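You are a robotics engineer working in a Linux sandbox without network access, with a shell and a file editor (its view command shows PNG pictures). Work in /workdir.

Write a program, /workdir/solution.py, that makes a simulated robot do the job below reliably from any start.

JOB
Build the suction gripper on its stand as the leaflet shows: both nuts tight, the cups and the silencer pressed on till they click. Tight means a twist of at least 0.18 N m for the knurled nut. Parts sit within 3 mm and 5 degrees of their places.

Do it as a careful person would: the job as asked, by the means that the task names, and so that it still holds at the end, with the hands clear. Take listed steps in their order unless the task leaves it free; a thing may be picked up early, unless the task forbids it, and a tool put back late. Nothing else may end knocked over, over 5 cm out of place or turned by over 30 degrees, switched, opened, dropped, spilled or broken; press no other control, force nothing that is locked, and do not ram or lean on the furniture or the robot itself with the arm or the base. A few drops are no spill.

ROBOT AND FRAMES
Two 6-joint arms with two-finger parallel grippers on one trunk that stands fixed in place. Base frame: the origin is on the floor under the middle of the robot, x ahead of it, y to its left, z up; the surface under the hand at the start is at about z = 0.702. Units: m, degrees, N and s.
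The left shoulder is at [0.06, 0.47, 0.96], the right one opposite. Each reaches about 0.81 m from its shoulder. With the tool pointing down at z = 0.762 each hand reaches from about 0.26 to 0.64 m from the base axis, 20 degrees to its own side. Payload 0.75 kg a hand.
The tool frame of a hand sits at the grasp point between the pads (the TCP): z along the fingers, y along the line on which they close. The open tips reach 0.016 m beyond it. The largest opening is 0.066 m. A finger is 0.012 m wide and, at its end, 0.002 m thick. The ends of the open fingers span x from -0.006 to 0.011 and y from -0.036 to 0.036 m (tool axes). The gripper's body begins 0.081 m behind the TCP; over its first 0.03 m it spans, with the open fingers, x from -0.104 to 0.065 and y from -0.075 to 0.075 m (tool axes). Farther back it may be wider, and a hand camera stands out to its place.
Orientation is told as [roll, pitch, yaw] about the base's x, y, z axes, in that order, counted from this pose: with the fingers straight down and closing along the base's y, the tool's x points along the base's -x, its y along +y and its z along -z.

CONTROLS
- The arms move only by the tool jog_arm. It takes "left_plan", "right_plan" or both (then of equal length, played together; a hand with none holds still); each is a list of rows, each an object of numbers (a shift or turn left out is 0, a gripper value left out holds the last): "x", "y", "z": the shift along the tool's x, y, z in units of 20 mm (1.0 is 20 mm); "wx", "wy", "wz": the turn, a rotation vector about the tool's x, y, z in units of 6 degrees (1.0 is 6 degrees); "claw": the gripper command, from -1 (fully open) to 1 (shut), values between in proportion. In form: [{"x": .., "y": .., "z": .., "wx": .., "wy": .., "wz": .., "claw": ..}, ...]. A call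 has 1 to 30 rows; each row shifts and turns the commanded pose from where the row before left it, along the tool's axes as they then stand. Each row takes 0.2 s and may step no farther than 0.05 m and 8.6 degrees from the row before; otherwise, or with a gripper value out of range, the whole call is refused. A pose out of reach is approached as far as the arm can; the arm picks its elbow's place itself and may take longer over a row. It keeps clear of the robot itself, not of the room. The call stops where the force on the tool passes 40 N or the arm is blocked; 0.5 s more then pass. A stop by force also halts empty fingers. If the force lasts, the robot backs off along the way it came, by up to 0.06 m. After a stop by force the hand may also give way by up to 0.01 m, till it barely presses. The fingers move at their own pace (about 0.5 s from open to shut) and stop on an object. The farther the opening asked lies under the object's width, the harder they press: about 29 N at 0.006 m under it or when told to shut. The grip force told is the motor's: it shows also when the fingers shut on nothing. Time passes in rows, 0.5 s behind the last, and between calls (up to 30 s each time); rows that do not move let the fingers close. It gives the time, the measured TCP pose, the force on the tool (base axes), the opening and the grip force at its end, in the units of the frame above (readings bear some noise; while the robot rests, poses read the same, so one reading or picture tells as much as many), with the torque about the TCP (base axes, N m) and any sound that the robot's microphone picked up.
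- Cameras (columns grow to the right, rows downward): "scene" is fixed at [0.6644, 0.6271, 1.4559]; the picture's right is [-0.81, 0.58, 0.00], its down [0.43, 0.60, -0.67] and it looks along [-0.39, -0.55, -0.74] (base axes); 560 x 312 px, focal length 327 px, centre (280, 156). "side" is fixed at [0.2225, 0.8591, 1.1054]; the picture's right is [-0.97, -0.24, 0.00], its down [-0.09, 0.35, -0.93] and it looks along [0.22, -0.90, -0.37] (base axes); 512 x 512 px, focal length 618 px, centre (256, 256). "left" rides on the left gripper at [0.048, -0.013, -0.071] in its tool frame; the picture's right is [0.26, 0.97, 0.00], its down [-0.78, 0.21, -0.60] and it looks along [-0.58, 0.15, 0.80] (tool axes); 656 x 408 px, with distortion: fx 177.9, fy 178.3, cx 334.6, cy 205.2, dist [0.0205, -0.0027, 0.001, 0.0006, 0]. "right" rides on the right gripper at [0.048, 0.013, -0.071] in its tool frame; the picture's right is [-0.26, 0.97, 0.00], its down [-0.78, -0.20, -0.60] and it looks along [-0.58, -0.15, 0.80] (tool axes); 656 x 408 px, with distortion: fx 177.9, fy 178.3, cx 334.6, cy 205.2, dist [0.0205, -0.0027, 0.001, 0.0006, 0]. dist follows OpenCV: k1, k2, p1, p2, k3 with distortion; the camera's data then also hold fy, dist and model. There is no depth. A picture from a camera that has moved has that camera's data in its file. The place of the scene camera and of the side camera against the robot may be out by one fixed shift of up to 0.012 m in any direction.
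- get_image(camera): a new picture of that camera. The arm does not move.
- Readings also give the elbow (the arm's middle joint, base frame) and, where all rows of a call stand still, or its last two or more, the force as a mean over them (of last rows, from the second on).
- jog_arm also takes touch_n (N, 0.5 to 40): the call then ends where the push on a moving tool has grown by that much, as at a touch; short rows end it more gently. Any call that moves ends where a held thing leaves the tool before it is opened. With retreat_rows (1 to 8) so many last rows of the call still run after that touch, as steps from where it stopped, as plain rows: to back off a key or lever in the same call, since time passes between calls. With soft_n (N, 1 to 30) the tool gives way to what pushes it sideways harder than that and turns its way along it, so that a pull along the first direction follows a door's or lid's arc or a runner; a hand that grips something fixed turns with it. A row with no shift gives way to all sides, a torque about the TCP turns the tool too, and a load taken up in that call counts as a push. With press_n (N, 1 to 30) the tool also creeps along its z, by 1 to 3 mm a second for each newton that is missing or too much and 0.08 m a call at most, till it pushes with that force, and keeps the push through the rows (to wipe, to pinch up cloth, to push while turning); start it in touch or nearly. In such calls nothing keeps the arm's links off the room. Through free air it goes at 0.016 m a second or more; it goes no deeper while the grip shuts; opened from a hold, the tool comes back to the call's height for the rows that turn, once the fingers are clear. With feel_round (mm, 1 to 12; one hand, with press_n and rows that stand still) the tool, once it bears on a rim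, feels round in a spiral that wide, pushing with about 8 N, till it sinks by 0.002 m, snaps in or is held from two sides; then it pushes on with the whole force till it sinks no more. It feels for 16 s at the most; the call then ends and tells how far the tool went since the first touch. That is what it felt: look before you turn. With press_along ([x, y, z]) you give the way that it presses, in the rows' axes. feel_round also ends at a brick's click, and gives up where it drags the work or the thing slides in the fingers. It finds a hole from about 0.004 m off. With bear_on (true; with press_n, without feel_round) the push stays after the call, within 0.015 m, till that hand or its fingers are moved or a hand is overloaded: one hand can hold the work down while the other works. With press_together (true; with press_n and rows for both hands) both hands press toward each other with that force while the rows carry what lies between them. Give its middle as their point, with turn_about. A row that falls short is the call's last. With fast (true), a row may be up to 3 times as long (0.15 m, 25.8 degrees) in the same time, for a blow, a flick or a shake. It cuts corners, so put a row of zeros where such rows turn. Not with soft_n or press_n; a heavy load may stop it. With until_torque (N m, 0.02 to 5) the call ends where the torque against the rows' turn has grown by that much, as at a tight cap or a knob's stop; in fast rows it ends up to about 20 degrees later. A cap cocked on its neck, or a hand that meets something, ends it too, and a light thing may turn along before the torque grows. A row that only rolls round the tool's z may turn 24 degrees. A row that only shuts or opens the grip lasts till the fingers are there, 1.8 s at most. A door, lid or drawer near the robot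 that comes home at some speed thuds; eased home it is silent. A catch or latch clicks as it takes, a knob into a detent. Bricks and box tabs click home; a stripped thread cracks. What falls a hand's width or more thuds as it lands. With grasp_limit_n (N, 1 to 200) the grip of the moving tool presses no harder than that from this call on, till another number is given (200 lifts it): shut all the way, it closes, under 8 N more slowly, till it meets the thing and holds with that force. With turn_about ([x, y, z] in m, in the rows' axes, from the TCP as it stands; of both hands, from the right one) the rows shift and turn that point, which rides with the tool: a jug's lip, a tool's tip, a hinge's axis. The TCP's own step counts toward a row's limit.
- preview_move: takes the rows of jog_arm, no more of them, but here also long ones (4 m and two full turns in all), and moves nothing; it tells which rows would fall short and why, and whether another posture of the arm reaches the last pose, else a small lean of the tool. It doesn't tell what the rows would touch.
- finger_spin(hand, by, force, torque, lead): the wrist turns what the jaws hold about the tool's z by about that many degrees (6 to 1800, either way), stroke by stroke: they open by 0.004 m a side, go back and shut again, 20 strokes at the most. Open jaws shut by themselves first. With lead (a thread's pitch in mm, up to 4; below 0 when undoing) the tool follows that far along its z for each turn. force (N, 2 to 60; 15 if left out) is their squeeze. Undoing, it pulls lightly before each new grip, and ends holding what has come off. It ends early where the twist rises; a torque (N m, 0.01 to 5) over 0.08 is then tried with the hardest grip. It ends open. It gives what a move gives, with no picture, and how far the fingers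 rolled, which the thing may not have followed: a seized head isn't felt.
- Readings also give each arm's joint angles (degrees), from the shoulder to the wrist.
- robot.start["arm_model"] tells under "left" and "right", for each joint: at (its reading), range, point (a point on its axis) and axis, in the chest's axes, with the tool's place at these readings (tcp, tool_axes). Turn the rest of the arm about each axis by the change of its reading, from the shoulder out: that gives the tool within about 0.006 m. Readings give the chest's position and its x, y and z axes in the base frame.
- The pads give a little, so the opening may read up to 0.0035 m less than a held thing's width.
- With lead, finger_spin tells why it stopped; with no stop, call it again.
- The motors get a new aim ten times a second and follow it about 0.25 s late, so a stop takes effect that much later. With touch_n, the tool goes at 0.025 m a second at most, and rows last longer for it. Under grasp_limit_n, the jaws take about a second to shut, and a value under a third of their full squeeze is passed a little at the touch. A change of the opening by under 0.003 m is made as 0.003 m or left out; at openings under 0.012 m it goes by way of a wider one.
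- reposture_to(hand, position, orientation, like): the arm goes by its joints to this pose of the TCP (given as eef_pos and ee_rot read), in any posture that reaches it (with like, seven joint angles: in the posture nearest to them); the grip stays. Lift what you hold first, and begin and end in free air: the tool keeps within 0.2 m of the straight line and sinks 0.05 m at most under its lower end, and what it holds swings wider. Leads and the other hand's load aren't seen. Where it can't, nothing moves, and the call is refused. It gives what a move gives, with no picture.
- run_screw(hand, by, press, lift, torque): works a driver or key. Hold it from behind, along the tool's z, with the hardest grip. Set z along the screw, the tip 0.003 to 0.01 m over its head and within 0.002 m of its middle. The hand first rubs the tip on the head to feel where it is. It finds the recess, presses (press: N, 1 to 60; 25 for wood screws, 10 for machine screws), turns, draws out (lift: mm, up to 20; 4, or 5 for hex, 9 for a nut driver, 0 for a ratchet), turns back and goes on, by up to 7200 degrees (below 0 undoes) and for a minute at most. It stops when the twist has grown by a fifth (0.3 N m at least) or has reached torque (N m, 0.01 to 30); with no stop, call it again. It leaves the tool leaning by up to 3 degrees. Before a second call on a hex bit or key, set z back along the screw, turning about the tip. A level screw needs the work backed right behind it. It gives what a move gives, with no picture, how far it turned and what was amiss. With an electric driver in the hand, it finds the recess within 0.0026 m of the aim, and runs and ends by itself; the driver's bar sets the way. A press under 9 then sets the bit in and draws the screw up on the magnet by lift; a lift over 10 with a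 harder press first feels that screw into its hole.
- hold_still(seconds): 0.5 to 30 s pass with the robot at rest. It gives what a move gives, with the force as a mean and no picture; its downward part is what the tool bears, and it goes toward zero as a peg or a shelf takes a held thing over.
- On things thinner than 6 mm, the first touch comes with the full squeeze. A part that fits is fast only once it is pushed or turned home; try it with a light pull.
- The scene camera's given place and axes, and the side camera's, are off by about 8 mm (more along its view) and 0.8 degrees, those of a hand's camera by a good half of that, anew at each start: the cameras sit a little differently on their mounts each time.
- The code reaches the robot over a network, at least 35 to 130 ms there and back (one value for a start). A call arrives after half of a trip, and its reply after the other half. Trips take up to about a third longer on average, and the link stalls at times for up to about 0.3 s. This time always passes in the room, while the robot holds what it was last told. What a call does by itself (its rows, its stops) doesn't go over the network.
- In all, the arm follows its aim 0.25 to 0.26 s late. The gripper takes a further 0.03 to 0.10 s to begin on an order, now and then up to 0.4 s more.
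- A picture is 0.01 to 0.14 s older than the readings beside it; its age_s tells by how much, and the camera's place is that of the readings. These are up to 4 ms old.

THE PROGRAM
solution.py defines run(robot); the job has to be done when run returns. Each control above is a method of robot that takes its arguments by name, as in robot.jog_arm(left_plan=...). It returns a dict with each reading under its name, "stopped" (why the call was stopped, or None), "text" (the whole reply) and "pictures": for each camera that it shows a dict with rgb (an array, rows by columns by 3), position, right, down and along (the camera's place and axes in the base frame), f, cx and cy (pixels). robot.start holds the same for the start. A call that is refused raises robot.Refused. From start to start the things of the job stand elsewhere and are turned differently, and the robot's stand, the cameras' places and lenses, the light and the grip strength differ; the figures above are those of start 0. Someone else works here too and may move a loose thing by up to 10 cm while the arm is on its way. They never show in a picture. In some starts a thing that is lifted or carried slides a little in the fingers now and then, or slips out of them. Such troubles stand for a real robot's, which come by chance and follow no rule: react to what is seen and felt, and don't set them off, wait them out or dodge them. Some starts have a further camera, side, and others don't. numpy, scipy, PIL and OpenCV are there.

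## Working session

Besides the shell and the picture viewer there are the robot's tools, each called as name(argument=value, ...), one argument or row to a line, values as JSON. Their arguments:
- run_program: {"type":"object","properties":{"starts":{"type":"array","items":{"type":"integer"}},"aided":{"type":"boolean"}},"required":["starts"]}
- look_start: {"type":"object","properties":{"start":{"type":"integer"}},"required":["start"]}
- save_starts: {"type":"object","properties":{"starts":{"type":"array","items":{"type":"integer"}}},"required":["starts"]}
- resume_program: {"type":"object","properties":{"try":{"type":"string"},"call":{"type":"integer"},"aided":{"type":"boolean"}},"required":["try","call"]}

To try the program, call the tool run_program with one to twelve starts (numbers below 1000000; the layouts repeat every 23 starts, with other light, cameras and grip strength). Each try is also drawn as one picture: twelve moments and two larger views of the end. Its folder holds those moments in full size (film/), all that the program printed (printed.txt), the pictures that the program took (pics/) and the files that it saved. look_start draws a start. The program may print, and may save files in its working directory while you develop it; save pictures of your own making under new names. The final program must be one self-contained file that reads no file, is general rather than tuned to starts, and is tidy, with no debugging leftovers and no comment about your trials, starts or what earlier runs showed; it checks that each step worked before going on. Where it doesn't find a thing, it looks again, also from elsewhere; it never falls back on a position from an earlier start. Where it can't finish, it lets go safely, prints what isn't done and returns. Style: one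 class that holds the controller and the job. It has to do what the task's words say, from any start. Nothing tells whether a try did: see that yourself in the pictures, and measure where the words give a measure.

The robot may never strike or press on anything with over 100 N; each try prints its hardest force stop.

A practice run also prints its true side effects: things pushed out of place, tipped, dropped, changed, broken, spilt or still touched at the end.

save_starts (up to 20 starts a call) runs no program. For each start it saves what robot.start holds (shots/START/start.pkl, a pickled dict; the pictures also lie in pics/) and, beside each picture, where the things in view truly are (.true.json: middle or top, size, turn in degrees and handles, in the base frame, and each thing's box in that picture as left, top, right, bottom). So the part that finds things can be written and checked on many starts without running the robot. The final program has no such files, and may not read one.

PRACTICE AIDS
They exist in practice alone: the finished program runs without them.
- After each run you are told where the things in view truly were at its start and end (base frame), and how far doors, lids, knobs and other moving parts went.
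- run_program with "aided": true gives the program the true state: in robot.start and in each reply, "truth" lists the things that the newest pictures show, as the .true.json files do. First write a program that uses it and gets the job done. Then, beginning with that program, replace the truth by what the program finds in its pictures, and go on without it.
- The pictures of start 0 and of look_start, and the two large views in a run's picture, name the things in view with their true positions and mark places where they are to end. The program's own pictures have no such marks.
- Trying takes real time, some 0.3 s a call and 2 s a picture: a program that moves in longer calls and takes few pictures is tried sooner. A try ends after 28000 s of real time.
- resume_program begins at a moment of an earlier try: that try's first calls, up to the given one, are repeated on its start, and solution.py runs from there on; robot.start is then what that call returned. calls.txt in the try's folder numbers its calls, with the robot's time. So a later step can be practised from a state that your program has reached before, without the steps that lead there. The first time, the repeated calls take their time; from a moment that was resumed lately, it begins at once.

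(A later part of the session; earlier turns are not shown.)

View /workdir/v/a.png

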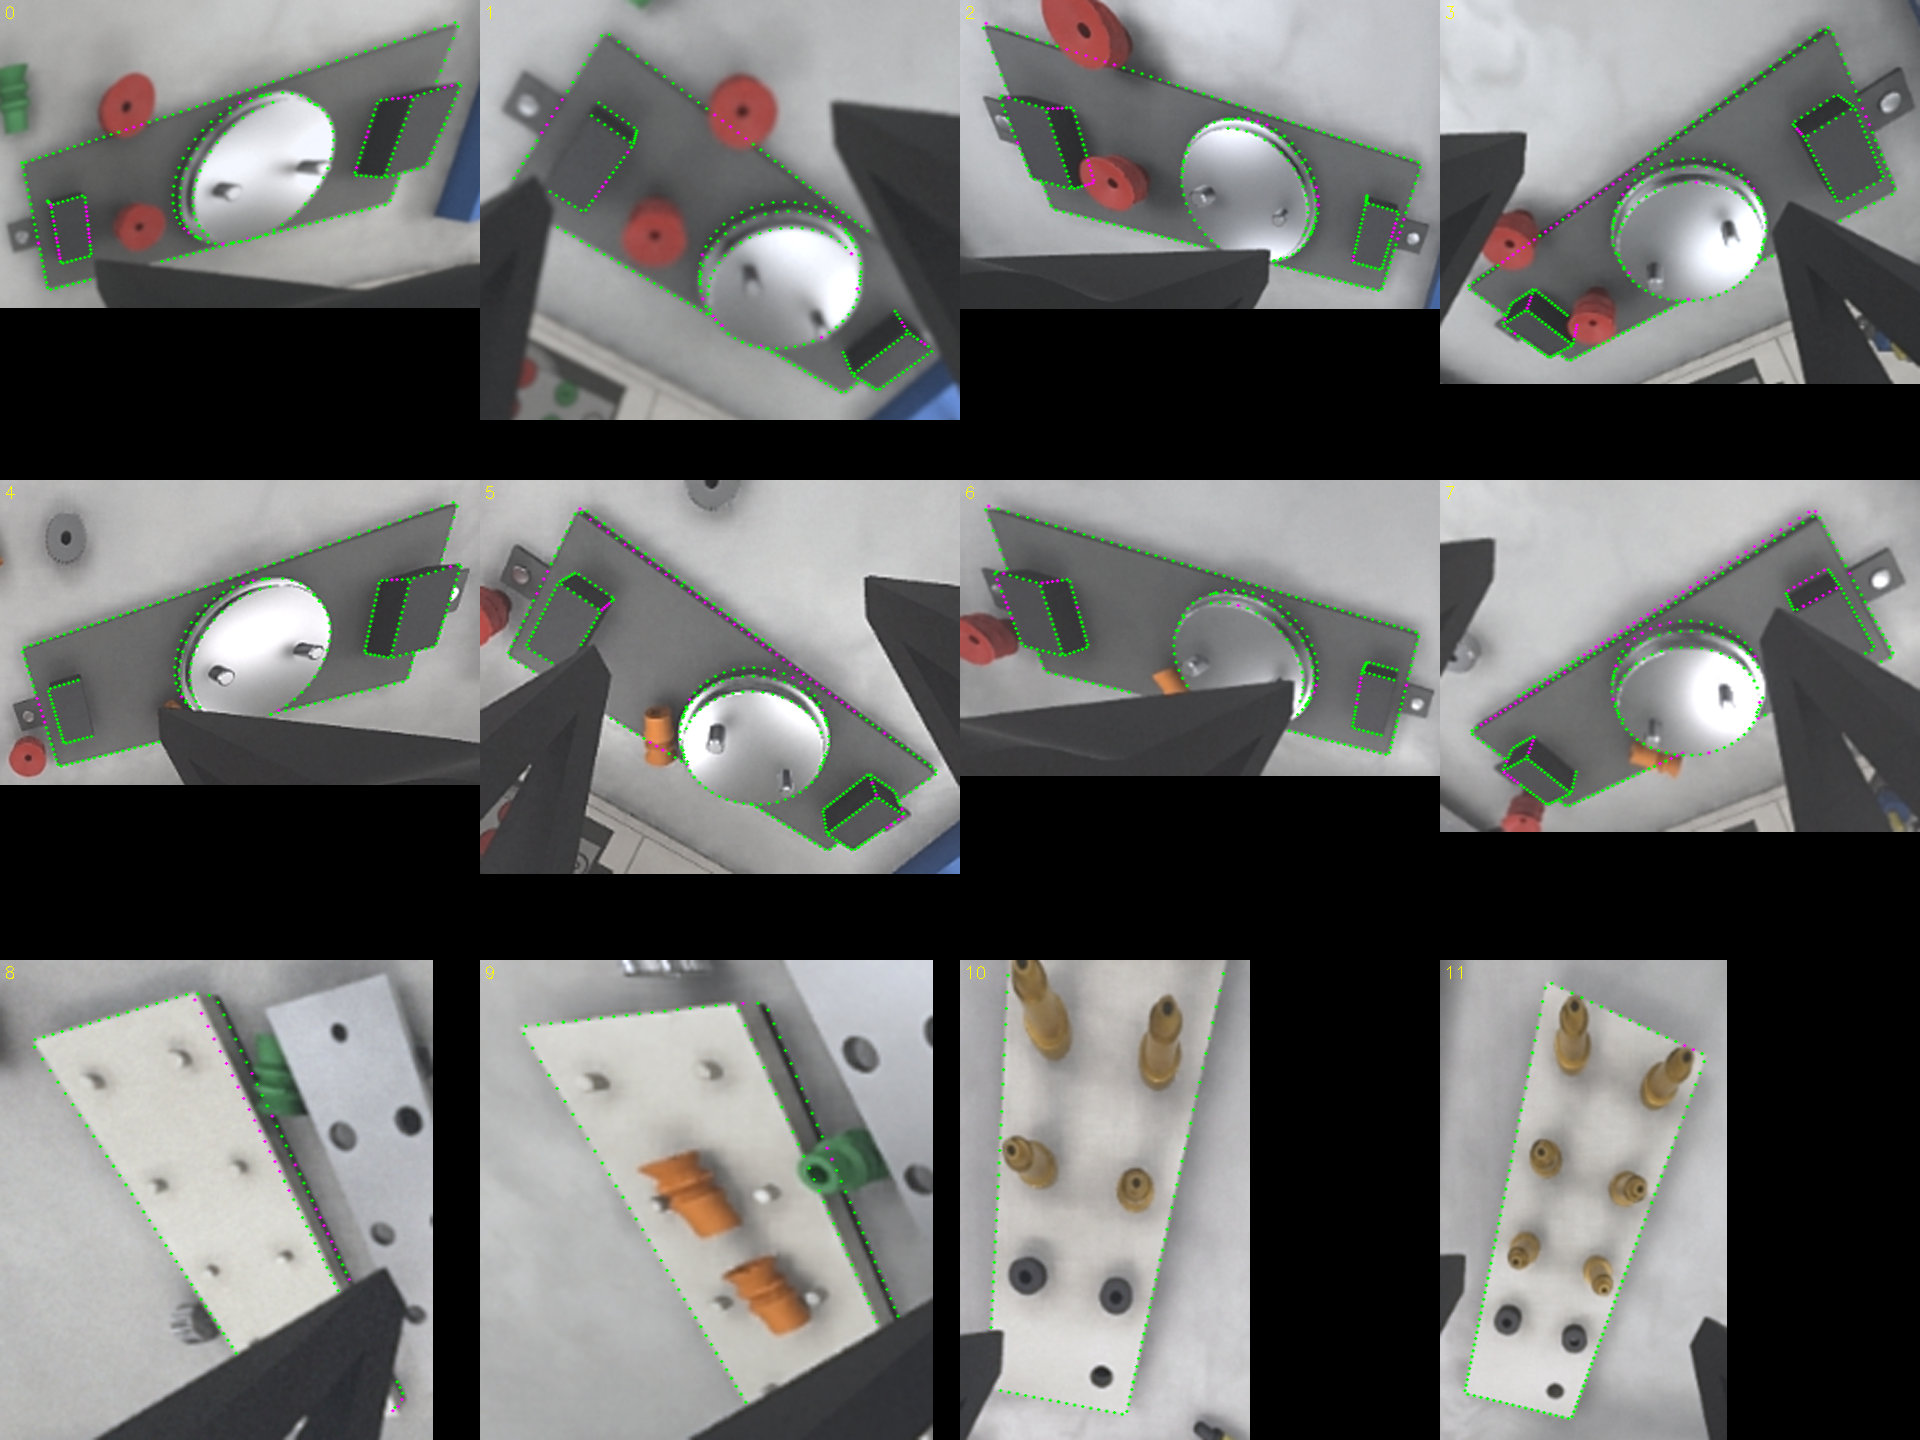

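```bash
cd /workdir && ls && wc -l src/* && cat src/a_geom.py src/b_shapes.py src/c_models.py
```

```text
base.py
calib.py
dev.py
devrun.py
e1.py
e2.py
e3.py
fake.py
fing.pkl
loc.pkl
mk.sh
pics
runs
shots
solution.py
src
start0
t1.py
t2.py
t3.py
t4.py
t5.py
t6.py
t7.py
t8.py
t9.py
up.py
v
vdev.py
   93 src/a_geom.py
  131 src/b_shapes.py
   58 src/c_models.py
  178 src/d_vision.py
   43 src/d_zfind.py
   65 src/e_arm.py
  183 src/f_control.py
  751 total
"""Build the suction gripper on its stand, as the leaflet shows."""
from types import SimpleNamespace as Record

import cv2
import numpy as np

cv2.setNumThreads(1)
MM = 0.001
DEG = np.pi / 180
TABLE = 0.702
UP = np.array([0.0, 0.0, 1.0])


# ---------------------------------------------------------------- rigid motions

def unit(v):
    return v / np.maximum(np.linalg.norm(v, axis=-1, keepdims=True), 1e-12)


def norm(v):
    return np.linalg.norm(v, axis=-1)


def wrap(angle):
    return (angle + np.pi) % (2 * np.pi) - np.pi


def spin(axis, angle):
    """Rotation(s) about coordinate axis 0, 1 or 2."""
    angle = np.asarray(angle, float)
    i, j = (axis + 1) % 3, (axis + 2) % 3
    R = np.zeros(angle.shape + (3, 3))
    R[..., axis, axis] = 1
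    R[..., i, i] = R[..., j, j] = np.cos(angle)
    R[..., j, i] = np.sin(angle)
    R[..., i, j] = -R[..., j, i]
    return R


def rotation(vector):
    return cv2.Rodrigues(np.array(vector, float))[0]


def rotvec(R):
    w = np.array([R[2, 1] - R[1, 2], R[0, 2] - R[2, 0], R[1, 0] - R[0, 1]]) / 2
    if np.trace(R) > 2.99:
        return w * (1 + w @ w / 6)
    return cv2.Rodrigues(np.array(R))[0].ravel()


def frame(R=None, p=(0, 0, 0)):
    R, p = np.eye(3) if R is None else R, np.asarray(p, float)
    T = np.zeros(np.broadcast_shapes(R.shape[:-2], p.shape[:-1]) + (4, 4))
    T[..., :3, :3], T[..., :3, 3], T[..., 3, 3] = R, p, 1
    return T


def inverse(T):
    R = np.swapaxes(T[..., :3, :3], -1, -2)
    return frame(R, -(R @ T[..., :3, 3:])[..., 0])


def apply(T, points):
    return np.asarray(points, float) @ np.swapaxes(T[..., :3, :3], -1, -2) + (
        T[..., None, :3, 3] if T.ndim > 2 else T[:3, 3])


def shifted(T, offset):
    return frame(T[..., :3, :3], T[..., :3, 3] + offset)


def twist(step, centre):
    """The motion that shifts by step[:3] and turns by step[3:] about a point."""
    R = rotation(step[3:])
    return frame(R, centre + step[:3] - R @ centre)


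def difference(A, B):
    """The shift and turn, in outer axes, that lead from pose B to pose A."""
    return np.r_[A[:3, 3] - B[:3, 3], rotvec(A[:3, :3] @ B[:3, :3].T)]


def align(a, b):
    """The least rotation that takes direction a to direction b."""
    axis = np.cross(a, b)
    if norm(axis) < 1e-9:
        axis = np.cross(a, [0.6, 0.8, 0.0]) * 1e-9
    return rotation(unit(axis) * np.arctan2(norm(np.cross(a, b)), a @ b))


def spread(shift, turn):
    """A pose covariance from deviations in mm and degrees."""
    return np.diag(np.r_[np.ones(3) * shift * MM, np.ones(3) * turn * DEG] ** 2)


# ---------------------------------------------------------------- shapes (mm)

# How an outline shows: the weights of red, green and blue, whether the inside is higher (1),
# lower (-1) or either (0), and the least step that counts, with white at 1.
PAINTS = {
    'blue': ((-1, 0, 1), 1, 0.035), 'brass': ((1, 0, -1), 1, 0.035), 'green': ((-1, 1, 0), 1, 0.025),
    'red': ((1, -1, 0), 1, 0.035), 'dark': ((0.3, 0.4, 0.3), -1, 0.03), 'hole': ((0.3, 0.4, 0.3), -1, 0.025),
    'metal': ((0.3, 0.4, 0.3), 0, 0.02), 'crease': ((0.3, 0.4, 0.3), 0, 0.015), 'none': ((0, 0, 0), 0, 1.0)}
PAINT = {name: i for i, name in enumerate(PAINTS)}
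CHANNEL, POLARITY, CONTRAST = (np.array(column, np.float32) for column in zip(*PAINTS.values()))


def block(corners, paint, creases=False, step=5.0):
    """A six-faced solid; corner 4i + 2j + k is the low (0) or high (1) one along x, y and z."""
    V = np.array(corners, float) * MM
    planes, rims = {}, []
    for bit in (4, 2, 1):
        for high in (0, bit):
            a, b, c, d = V[[i for i in range(8) if i & bit == high]]
            middle = (a + b + c + d) / 4
            n = unit(np.cross(d - a, c - b))
            n = n * np.sign(n @ (middle - V.mean(0)))
            planes[bit, high] = np.r_[n, n @ middle]
    for bit in (4, 2, 1):
        for i in (i for i in range(8) if not i & bit):
            edge = V[i | bit] - V[i]
            count = max(1, int(norm(edge) / (step * MM)))
            sides = [planes[other, i & other][:3] for other in (4, 2, 1) if other != bit]
            rims += [np.r_[V[i] + edge * (k + 0.5) / count, unit(edge), *sides, PAINT[paint], creases]
                     for k in range(count)]
    return Record(planes=np.array(list(planes.values())), corners=V, rims=rims, paint=PAINT[paint])


def box(x, y, z, paint, creases=False, step=5.0):
    return block([(a, b, c) for a in x for b in y for c in z], paint, creases, step)


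def lathe(profile, paint, x=0.0, y=0.0, creases=(), step=1.2):
    """A solid of revolution about z from (height, radius) pairs; creases lists rims that show."""
    P = np.array([(profile[0][0], 0), *profile, (profile[-1][0], 0)], float) * MM
    along = unit(np.diff(P, axis=0))
    centre, rims, flanks = np.array([x, y, 0.0]) * MM, [], []
    for i in range(1, len(P) - 1):
        (dz0, dr0), (dz1, dr1), (z, r) = along[i - 1], along[i], P[i]
        if dr0 * dz1 - dz0 * dr1 > 0.1:
            count = int(np.clip(2 * np.pi * r / (step * MM), 12, 48))
            for angle in np.arange(count) * 2 * np.pi / count:
                out = np.array([np.cos(angle), np.sin(angle), 0])
                rims.append(np.r_[centre + out * r + UP * z, np.cross(UP, out), out * dz0 - UP * dr0,
                                  out * dz1 - UP * dr1, PAINT[paint], i - 1 in creases])
        if dz1 > 0.1:
            count = int(round(norm(P[i + 1] - P[i]) / (step * MM)))
            flanks += [np.r_[P[i] + (P[i + 1] - P[i]) * (k + 0.5) / count, dz1, dr1, centre[:2], PAINT[paint]]
                       for k in range(count)]
    cones = [np.r_[a[0], b[0], a[1], b[1], centre[:2], PAINT[paint]]
             for a, b in zip(P, P[1:]) if b[0] > a[0]]
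    return Record(cones=cones, rims=rims, flanks=flanks)


def hole(x, y, z, diameter, facing=1):
    """A dark opening in a face that looks up (1) or down (-1)."""
    count = int(np.clip(diameter * 1.6, 10, 20))
    turn = np.arange(count) * 2 * np.pi / count
    outs = np.stack([np.cos(turn), np.sin(turn), 0 * turn], 1)
    return Record(holes=[np.r_[(np.array([x, y, z]) + out * diameter / 2) * MM, np.cross(UP, out), out, UP * facing]
                         for out in outs])


def shape(*pieces):
    """Joins pieces into the arrays that outlines, sight lines and clearances are worked out from."""
    def gather(name, width):
        return np.array([row for piece in pieces for row in getattr(piece, name, [])]).reshape(-1, width)
    blocks = [piece for piece in pieces if hasattr(piece, 'planes')]
    s = Record(rims=gather('rims', 14), flanks=gather('flanks', 7), holes=gather('holes', 12),
               cones=gather('cones', 7), blocks=blocks)
    s.centre = (s.rims[:, :3].min(0) + s.rims[:, :3].max(0)) / 2
    s.radius = norm(s.rims[:, :3] - s.centre).max() + 2 * MM
    return s


def outline(s, eye):
    """The edge samples of a shape that face an eye: places, tangents, outward ways and paints."""
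    r = s.rims
    sight = unit(eye - r[:, :3])
    first, second = (sight * r[:, 6:9]).sum(1), (sight * r[:, 9:12]).sum(1)
    most, least, creased = np.maximum(first, second), np.minimum(first, second), r[:, 13] > 0
    top = np.where(first > second, r[:, 8], r[:, 11]) > 0.9
    edge = (least < -0.02) & (most > np.where(creased & ~top, 0.3, 0))
    crease = creased & (least > 0.02)
    back = np.where((first < second)[:, None], r[:, 6:9], r[:, 9:12])
    out = np.cross(r[:, 3:6], sight)
    out *= np.sign((out * (back + r[:, 6:9] + r[:, 9:12])).sum(1))[:, None]
    parts = [np.c_[r[:, :6], out, np.where(crease, PAINT['crease'], r[:, 12])][edge | crease]]
    h = s.holes
    parts.append(np.c_[h[:, :9], np.full(len(h), PAINT['hole'])][(unit(eye - h[:, :3]) * h[:, 9:]).sum(1) > 0.25])
    if len(s.flanks):
        z, radius, dz, dr, x, y, paint = s.flanks.T
        cosine = (dz * radius + dr * (eye[2] - z)) / (dz * np.maximum(np.hypot(eye[0] - x, eye[1] - y), 1e-6))
        for side in (1, -1):
            angle = np.arctan2(eye[1] - y, eye[0] - x) + side * np.arccos(np.clip(cosine, -1, 1))
            c, n = np.cos(angle), np.sin(angle)
            parts.append(np.c_[x + radius * c, y + radius * n, z, dr * c, dr * n, dz,
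                               dz * c, dz * n, -dr, paint][np.abs(cosine) < 0.97])
    return np.vstack(parts)


def crossings(s, eye, ways, reach):
    """For each solid of a shape: its paint, and whether each sight line meets it within its reach."""
    paints, hits = [], []
    for b in s.blocks:
        slope = ways @ b.planes[:, :3].T
        t = (b.planes[:, 3] - b.planes[:, :3] @ eye) / np.where(np.abs(slope) < 1e-9, 1e-9, slope)
        enter = np.where(slope < 0, t, 0).max(1)
        paints.append([b.paint])
        hits.append((enter < np.minimum(np.where(slope < 0, 9.0, t).min(1), reach))[:, None])
    if len(s.cones):
        z0, z1, r0, r1, x, y, paint = s.cones.T
        dx, dy, dz = ways.T[:, :, None]
        dz = np.where(np.abs(dz) < 1e-9, 1e-9, dz)
        ta, tb = (z0 - eye[2]) / dz, (z1 - eye[2]) / dz
        near, far = np.maximum(np.minimum(ta, tb), 0), np.minimum(np.maximum(ta, tb), reach[:, None])
        k = (r1 - r0) / (z1 - z0)
        ex, ey, er = eye[0] - x, eye[1] - y, r0 + k * (eye[2] - z0)
        a, b, c = dx * dx + dy * dy - (k * dz) ** 2, ex * dx + ey * dy - er * k * dz, ex * ex + ey * ey - er * er
        middle = np.clip(-b / np.where(np.abs(a) < 1e-12, 1e-12, a), near, far)
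        least = np.minimum.reduce([(a * t + 2 * b) * t + c for t in (near, far, middle)])
        paints.append(paint)
        hits.append((near < far) & (least < 0))
    return np.concatenate(paints), np.hstack(hits)


STEM_SEATS = [(x, y) for x in (-50, 0, 50) for y in (17, -17)]
STUDS = (-90, 90)
PORT = 128

PROFILES = {
    'stem': [(0, 5), (1, 6), (18, 6), (18, 9), (32, 9), (32, 6), (63, 6), (63, 4), (72, 4), (74, 2.8)],
    'spacer': [(0, 9), (14, 9)],
    'nut': [(0, 12), (10, 12)],
    'orange': [(0, 7.5), (14, 7.5), (15, 9), (18, 7), (21, 9), (25, 7), (32, 10.5)],
    'green': [(0, 7.5), (13, 7.5), (15, 11), (18, 8), (21, 11), (25, 8), (32, 12)],
    'red': [(0, 7.5), (13, 7.5), (15, 13), (18, 9), (21, 13), (25, 9), (32, 15)],
    'silencer': [(0, 5), (14, 5), (14, 9), (20, 9), (46, 9)],
}


def make_shapes():
    P = PROFILES
    return {
        'stem': shape(lathe(P['stem'], 'brass', step=1.8), hole(0, 0, 74, 3.5)),
        'spacer': shape(lathe(P['spacer'], 'dark'), hole(0, 0, 14, 6.6), hole(0, 0, 0, 6.6, -1)),
        'nut': shape(lathe(P['nut'], 'metal', creases=(0, 1)), hole(0, 0, 10, 6), hole(0, 0, 0, 6, -1)),
        'orange': shape(lathe(P['orange'], 'brass'), hole(0, 0, 0, 8, -1)),
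        'green': shape(lathe(P['green'], 'green'), hole(0, 0, 0, 8, -1)),
        'red': shape(lathe(P['red'], 'red'), hole(0, 0, 0, 8, -1)),
        'silencer': shape(lathe(P['silencer'][:4], 'dark'), lathe(P['silencer'][3:], 'brass')),
        'manifold': shape(box((-104.8, 144.8), (-27.8, 27.8), (0.5, 22), 'blue', True),
                          *[lathe([(22, 3), (53.5, 3)], 'none', x) for x in STUDS],
                          *[hole(x, y, 22, 12.15) for x, y in STEM_SEATS],
                          hole(25, 0, 22, 10), hole(-25, 0, 22, 8.15), hole(PORT, 0, 22, 9.8)),
        'keeper': shape(box((-105, 105), (-28, 28), (0, 8), 'metal', True),
                        *[hole(x, y, 8, 13) for x, y in STEM_SEATS], *[hole(x, 0, 8, 7) for x in STUDS]),
        'stand': shape(box((-110, 150), (-50, 50), (0, 10), 'dark', True),
                       box((-98, -74), (-25, 25), (10, 30), 'metal', True, 3), box((114, 138), (-25, 25), (10, 30), 'metal', True, 3),
                       lathe([(10, 49), (20, 49), (20, 45), (30, 45)], 'metal', creases=(3,), step=4),
                       lathe([(30, 5), (46, 5)], 'metal', 25, creases=(1,)), lathe([(30, 4), (46, 4)], 'metal', -25, creases=(1,))),
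        'rack': shape(box((-125, 125), (-45, 45), (0, 24), 'metal', True)),
        'board': shape(box((-125, 125), (-45, 45), (0, 16), 'metal', True)),
    }


SHAPES = make_shapes()


def finger(side):
    """One finger with its knuckle, in tool axes, with the edge of its tip on the plane y = 0."""
    corners = [(-25.3, 6.7, -50), (-1.2, 0, 16), (-23.3, 30.9, -50), (-1.2, 1.9, 16),
               (21.7, 6.7, -50), (8.6, 0, 16), (21.7, 30.9, -50), (8.6, 1.9, 16)]
    return shape(block(np.array(corners) * [1, side, 1], 'dark', step=1.5),
                 box((-27, 33), (3 * side, 34 * side), (-85, -48), 'none'))


FINGERS = {side: finger(side) for side in (1, -1)}


def fingers(opening):
    return [(FINGERS[side], frame(None, (0, side * opening / 2, 0))) for side in (1, -1)]
```

```bash
cd /workdir && cat src/d_vision.py src/d_zfind.py src/e_arm.py
```

```text
# ---------------------------------------------------------------- pictures

def make_view(picture, pose):
    """A white-balanced picture with its lens and its camera's pose."""
    rgb = picture['rgb'].astype(np.float32)
    sample = rgb[::4, ::4].reshape(-1, 3)
    grey = sample[np.ptp(sample, axis=1) < 0.25 * sample.max(1)]
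    level = grey.sum(1)
    white = np.median(grey[level >= np.percentile(level, 75)], axis=0)
    lens = np.array([[picture['f'], 0, picture['cx']], [0, picture.get('fy', picture['f']), picture['cy']], [0, 0, 1]])
    return Record(rgb=rgb / (white / white.mean() * max(white.mean(), 110)), lens=lens, T=pose,
                  bend=np.array(picture.get('dist', np.zeros(5)), float), blinds=[])


def camera_pose(picture):
    U, _, V = np.linalg.svd(np.array([picture['right'], picture['down'], picture['along']]).T)
    return frame(U @ V, picture['position'])


def project(view, points):
    """Pixels of points; those behind or far beside the camera land outside the picture."""
    c = (points - view.T[:3, 3]) @ view.T[:3, :3]
    xy = c[..., :2] / np.maximum(c[..., 2:], 1e-4)
    x, y = np.moveaxis(xy * np.minimum(1, 2.6 / np.maximum(norm(xy), 1e-9))[..., None], -1, 0)
    k1, k2, p1, p2 = view.bend[:4]
    r = x * x + y * y
    gain = 1 + r * (k1 + r * k2)
    u = x * gain + 2 * p1 * x * y + p2 * (r + 2 * x * x)
    v = y * gain + 2 * p2 * x * y + p1 * (r + 2 * y * y)
    return np.stack([view.lens[0, 0] * u + view.lens[0, 2], view.lens[1, 1] * v + view.lens[1, 2]], -1)


def sight_lines(view, pixels):
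    flat = cv2.undistortPoints(np.array(pixels, float).reshape(-1, 1, 2), view.lens, view.bend).reshape(-1, 2)
    return unit(np.c_[flat, np.ones(len(flat))] @ view.T[:3, :3].T)


def on_level(view, pixels, height):
    """Where the sight lines of pixels meet a level plane."""
    ways = sight_lines(view, pixels)
    return view.T[:3, 3] + ways * ((height - view.T[2, 3]) / np.minimum(ways[:, 2:], -1e-3))


def in_picture(view, pixels, margin=3):
    height, width = view.rgb.shape[:2]
    return ((pixels > margin) & (pixels < (width - 1 - margin, height - 1 - margin))).all(-1)


def sample(image, pixels):
    pixels = pixels.astype(np.float32)
    return cv2.remap(image, pixels[..., 0], pixels[..., 1], cv2.INTER_CUBIC, borderMode=cv2.BORDER_REPLICATE)


def hidden(view, points, bodies, paints=None):
    """Which points lie behind a body, or in line with a solid of their own paint."""
    eye = view.T[:3, 3]
    ways, reach = unit(points - eye), norm(points - eye)
    result = np.zeros(len(points), bool)
    for s, T in bodies:
        centre = apply(T, s.centre) - eye
        near = np.flatnonzero(~result & (centre @ centre - (ways @ centre) ** 2 < s.radius ** 2))
        if len(near):
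            local = (eye - T[:3, 3]) @ T[:3, :3], ways[near] @ T[:3, :3]
            result[near] = crossings(s, *local, reach[near] - 1.5 * MM)[1].any(1)
            if paints is not None:
                solid, hits = crossings(s, *local, reach[near] + 1)
                result[near] |= (hits & (solid == paints[near, None])).any(1)
    return result


def visible_edges(view, bodies, others):
    """The edge samples of (shape, pose) bodies that a picture should show."""
    eye = view.T[:3, 3]
    rows = []
    for owner, (s, T) in enumerate(bodies):
        e = outline(s, (eye - T[:3, 3]) @ T[:3, :3])
        R = T[:3, :3].T
        rows.append(np.c_[apply(T, e[:, :3]), e[:, 3:6] @ R, e[:, 6:9] @ R, e[:, 9], np.full(len(e), owner)])
    e = np.vstack(rows)
    e = e[in_picture(view, project(view, e[:, :3])) & (e[:, 9] != PAINT['none'])]
    points, pixels, paints = e[:, :3], project(view, e[:, :3]), e[:, 9].astype(int)
    along = unit(project(view, points + 1e-4 * e[:, 3:6]) - pixels)
    normals = along[:, ::-1] * [1, -1]
    slopes = np.stack([((project(view, points + 1e-5 * axis) - pixels) * normals).sum(1) / 1e-5
                       for axis in np.eye(3)], 1)
    sign = np.sign((slopes * e[:, 6:9]).sum(1))[:, None]
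    normals, slopes = normals * sign, slopes * sign
    aside = slopes / np.maximum((slopes ** 2).sum(1), 1.0)[:, None]
    inner = np.isin(paints, (PAINT['hole'], PAINT['crease']))
    foreign = others + [(s, view.T @ T) for s, T in view.blinds]
    drop = (hidden(view, points + np.where(inner, 0, 1.0)[:, None] * aside, bodies, np.where(inner, -1, paints))
            | hidden(view, points + 2.5 * aside, foreign, np.where(paints <= PAINT['red'], paints, -1))
            | hidden(view, points - 2.5 * aside, foreign))
    keep = ~drop & (norm(slopes) > 1)
    return Record(points=points[keep], pixels=pixels[keep], normals=normals[keep], slopes=slopes[keep],
                  paints=paints[keep], owners=e[keep, 10].astype(int))


def edge_steps(view, edges, span):
    """How sharply the picture steps, as each edge should, at half pixels across it."""
    offsets = np.arange(-2 * span - 2, 2 * span + 3) / 2
    across = edges.pixels[:, None] + offsets[:, None] * edges.normals[:, None]
    along = edges.normals[:, None, ::-1] * [0.8, -0.8]
    colours = sum(sample(view.rgb, across + k * along) for k in (-1, 0, 1)) / 3
    values = np.einsum('nkc,nc->nk', colours, CHANNEL[edges.paints])
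    steps = (values[:, :-4] + values[:, 1:-3] - values[:, 3:-1] - values[:, 4:]) / 2
    polarity = POLARITY[edges.paints][:, None]
    return np.where(polarity == 0, np.abs(steps), steps * polarity) / CONTRAST[edges.paints][:, None]


def edge_peaks(steps):
    """The offset of every step's peak, and its strength (zero where there is none)."""
    left, middle, right = steps[:, :-2], steps[:, 1:-1], steps[:, 2:]
    peak = (middle >= left) & (middle > right) & (middle > 1)
    fine = 0.5 * (left - right) / np.minimum(left - 2 * middle + right, -1e-6)
    places = (np.arange(middle.shape[1]) - (middle.shape[1] - 1) / 2 + np.where(peak, fine, 0)) / 2
    return places, np.where(peak, middle, 0)


def coarse_step(view, edges, slopes, cov, rng):
    """Searches the whole prior for the motion that lays most edge samples on steps."""
    every = max(1, len(slopes) // 200)
    edges = Record(**{name: value[::every] for name, value in vars(edges).items()})
    slopes = slopes[::every]
    root = np.linalg.cholesky(cov)
    gain = slopes @ root
    sigma = np.percentile(norm(gain), 80)
    span = int(np.clip(3 * sigma + 2, 4, 45))
    strength = edge_peaks(edge_steps(view, edges, span))[1]
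    marks = (np.minimum(strength, 3) / 3).astype(np.float32)
    rows, middle = np.arange(len(marks))[:, None] * marks.shape[1], (marks.shape[1] - 1) / 2
    trials, width = rng.normal(size=(6, 900)) * 1.2, max(sigma / 3, 0.8)
    trials[:, 0] = 0
    while True:
        bell = np.exp(-0.5 * (np.arange(-int(5 * width), int(5 * width) + 1) / (2 * width)) ** 2)
        near = np.minimum(cv2.filter2D(marks, -1, bell[None], borderType=cv2.BORDER_CONSTANT), 1).ravel()
        at = np.clip(np.rint(2 * gain @ trials + middle), 0, 2 * middle).astype(int)
        score = near[rows + at].mean(0) - 0.002 * (trials ** 2).sum(0)
        best = trials[:, np.argsort(-score)[:25]]
        if width < 0.55:
            return root @ best[:, 0]
        scatter = np.linalg.cholesky(np.linalg.inv(np.eye(6) + gain.T @ gain / (len(gain) * 0.25 * width ** 2)))
        trials = np.c_[best, np.repeat(best, 16, axis=1) + scatter @ rng.normal(size=(6, 400))]
        width *= 0.7


def fit(view, bodies, others, centre, cov, coarse=True):
    """Moves bodies together, within a prior about a centre, until their edges lie on the picture's.

    Gives the motion, its covariance, the share of edge samples matched, and their number."""
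    total, prior, rng = np.zeros(6), np.linalg.inv(cov), np.random.default_rng(0)
    result = Record(motion=np.eye(4), step=total, cov=cov, share=0.0, count=0, info=np.zeros((6, 6)), edges=None)
    for stage in range(4):
        motion = twist(total, centre)
        edges = visible_edges(view, [(s, motion @ T) for s, T in bodies], others)
        if len(edges.points) < 8:
            return result
        slopes = np.c_[edges.slopes, np.cross(edges.points - centre - total[:3], edges.slopes)]
        if stage == 0 and coarse:
            total = coarse_step(view, edges, slopes, cov, rng)
            continue
        places, strength = edge_peaks(edge_steps(view, edges, 5))
        step, rows = np.zeros(6), np.arange(len(slopes))
        for width in (2.5, 1.7, 1.2, 0.9, 0.8) if stage < 2 else (1.2, 0.9, 0.8):
            misses = places - (slopes @ step)[:, None]
            pick = np.argmax(np.sqrt(strength) * np.exp(-0.5 * (misses / (1.5 * width)) ** 2), axis=1)
            miss, sure = misses[rows, pick], np.minimum(strength[rows, pick], 3) / 3
            weights = sure * np.maximum(1 - (miss / (2 * width)) ** 2, 0) ** 2 / 0.5 ** 2
            info = slopes.T @ (slopes * weights[:, None])
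            step = step + np.linalg.solve(info + prior, slopes.T @ (weights * miss) - prior @ (total + step))
        total = np.r_[total[:3] + step[:3], rotvec(rotation(step[3:]) @ rotation(total[3:]))]
        if np.abs(slopes @ step).max() < 0.6:
            break
    edges.found, edges.miss = (sure > 0) & (np.abs(miss) < 1), miss
    return Record(motion=twist(total, centre), step=total, cov=np.linalg.inv(info + prior), info=info,
                  share=edges.found.mean(), count=int(edges.found.sum()), edges=edges)


def top_view(view, height, cell):
    """A picture laid out on a level plane around its camera: colours, places, and where it shows that plane."""
    steps = np.arange(-0.33, 0.33, cell)
    places = np.stack(np.broadcast_arrays(view.T[0, 3] + 0.08 + steps[:, None], view.T[1, 3] + steps, height), -1)
    pixels, few = project(view, places), places[::3, ::3]
    blind = hidden(view, few.reshape(-1, 3), [(s, view.T @ T) for s, T in view.blinds]).reshape(few.shape[:2])
    blind = cv2.resize(cv2.dilate(blind.astype(np.uint8), np.ones((3, 3))), pixels.shape[:2]) > 0
    return Record(rgb=sample(cv2.GaussianBlur(view.rgb, (0, 0), 0.8), pixels), places=places,
                  shown=in_picture(view, pixels) & ~blind)


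def plate_guesses(view, s, foot, count=6):
    """The level poses at which the rims of a plate's top face lie on most edges of a picture."""
    cell, level = 0.003, s.blocks[0].corners[:, 2].max()
    rims = outline(s, s.centre + 0.5 * UP)
    rims = rims[(np.abs(rims[:, 2] - level) < 1e-4) & (rims[:, 9] != PAINT['none'])]
    rims = rims[::max(1, len(rims) // 70)]
    top = top_view(view, foot + level, cell)
    grey = np.log(np.maximum(top.rgb[..., 1], 0.05))
    gx, gy = cv2.Sobel(grey, -1, 0, 1), cv2.Sobel(grey, -1, 1, 0)
    strength = np.minimum(np.hypot(gx, gy) / 0.3, 1) * top.shown
    pad = int(s.radius / cell) + 12
    maps = []
    for way in np.arange(12) * np.pi / 12:
        along = cv2.dilate((strength * np.cos(np.arctan2(gy, gx) - way) ** 8).astype(np.float32), np.ones((3, 3)))
        along = np.where(top.shown, along - 0.7 * cv2.blur(along, (11, 11)), 0.12)
        maps.append(np.pad(along.astype(np.float32), pad))
    guesses, size = [], len(grey)
    for yaw in np.arange(0, 2 * np.pi, 3 * DEG):
        cells = np.rint(rims[:, :3] @ spin(2, yaw).T / cell).astype(int) + pad
        ways = np.rint((np.arctan2(rims[:, 7], rims[:, 6]) + yaw) * 12 / np.pi).astype(int) % 12
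        score = sum(maps[way][i:i + size, j:j + size] for (i, j, _), way in zip(cells, ways))
        for _ in range(2):
            i, j = np.unravel_index(score.argmax(), score.shape)
            guesses.append((score[i, j], yaw, top.places[i, j] - UP * level))
            score[max(i - 8, 0):i + 8, max(j - 8, 0):j + 8] = 0
    best = []
    for _, yaw, p in sorted(guesses, key=lambda guess: -guess[0]):
        if all(norm(p - other) > 0.02 or abs(wrap(yaw - turn)) > 10 * DEG for turn, other in best):
            best.append((yaw, p))
    return [frame(spin(2, yaw), p) for yaw, p in best[:count]]


# ---------------------------------------------------------------- the arm

UPPER_ARM, FOREARM, HAND = np.array([0.05955, 0.0, 0.3]), 0.3, 0.1997
FLANGE = spin(1, np.pi / 2)
DOWNWARD = np.diag([-1.0, 1.0, -1.0])
LOWEST, HIGHEST = np.radians([[-150, -60, 20, -120, 12, -171], [150, 68.5, 160, 120, 122, 171]])
DEAD_BAND = np.radians([0.25, 0.55, 0.42, 0.1, 0.12, 0.35])
PLAY = np.diag(np.radians([0.05, 0.08, 0.1, 0.12, 0.12, 0.12]) ** 2)
WIDEST = 0.066


def linkage(shoulder, q):
    """For joint angles: the tool's pose, the joints' axes and a point on each."""
    turret = spin(2, q[..., 0])
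    upper = turret @ spin(1, q[..., 1])
    fore = upper @ spin(1, q[..., 2] - np.pi / 2)
    rolled = fore @ spin(0, q[..., 3])
    bent = rolled @ spin(1, q[..., 4])
    elbow = shoulder + upper @ UPPER_ARM
    wrist = elbow + fore[..., 0] * FOREARM
    T = frame(bent @ spin(0, q[..., 5]) @ FLANGE, wrist + bent[..., 0] * HAND)
    axes = [turret[..., 2], turret[..., 1], upper[..., 1], fore[..., 0], rolled[..., 1], bent[..., 0]]
    return Record(T=T, axes=axes, points=[shoulder, shoulder, elbow, wrist, wrist, wrist])


def jacobian(shoulder, q, centre):
    """The shift of a point on the tool, and the tool's turn, for each joint."""
    links = linkage(shoulder, q)
    return np.r_[np.cross(links.axes, centre - np.array(links.points)).T, np.array(links.axes).T]


def joint_angles(shoulder, T):
    """The joint angles for tool poses; the elbow is straight where they are too far away."""
    wrist = T[..., :3, 3] - T[..., :3, 2] * HAND - shoulder
    turn, out, up = np.arctan2(wrist[..., 1], wrist[..., 0]), norm(wrist[..., :2]), wrist[..., 2]
    length, span = norm(UPPER_ARM), norm(wrist)
    lean = np.arctan2(out, up) - np.arccos(np.clip((length ** 2 + span ** 2 - FOREARM ** 2) / (2 * length * span), -1, 1))
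    lift = lean - np.arctan2(UPPER_ARM[0], UPPER_ARM[2])
    slope = np.arctan2(length * np.cos(lean) - up, out - length * np.sin(lean))
    M = np.swapaxes(spin(2, turn) @ spin(1, slope), -1, -2) @ T[..., :3, :3] @ FLANGE.T
    return np.stack([turn, lift, slope - lift + np.pi / 2, np.arctan2(M[..., 1, 0], -M[..., 2, 0]),
                     np.arccos(np.clip(M[..., 0, 0], -1, 1)), np.arctan2(M[..., 0, 1], M[..., 0, 2])], -1)


def leeway(q):
    """How far the joints are from the nearest end of their working range."""
    return np.minimum(q - LOWEST, HIGHEST - q).min(-1)


def pointing(p, heading=0.0, tilt=0.0, roll=0.0):
    """A tool pose: fingers down, tilted toward a heading, and rolled about themselves."""
    return frame(spin(2, heading) @ spin(1, -np.asarray(tilt)) @ DOWNWARD @ spin(2, roll), p)


def lever(R, offset):
    """Carries a small motion from axes R to the outer axes and to a point at an offset."""
    return np.block([[R, np.cross(R.T, offset).T], [np.zeros((3, 3)), R]])


def row_between(A, B):
    step = inverse(A) @ B
    return dict(zip(('x', 'y', 'z', 'wx', 'wy', 'wz'),
                    np.r_[step[:3, 3] / 0.02, rotvec(step[:3, :3]) / (6 * DEG)].tolist()))
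```

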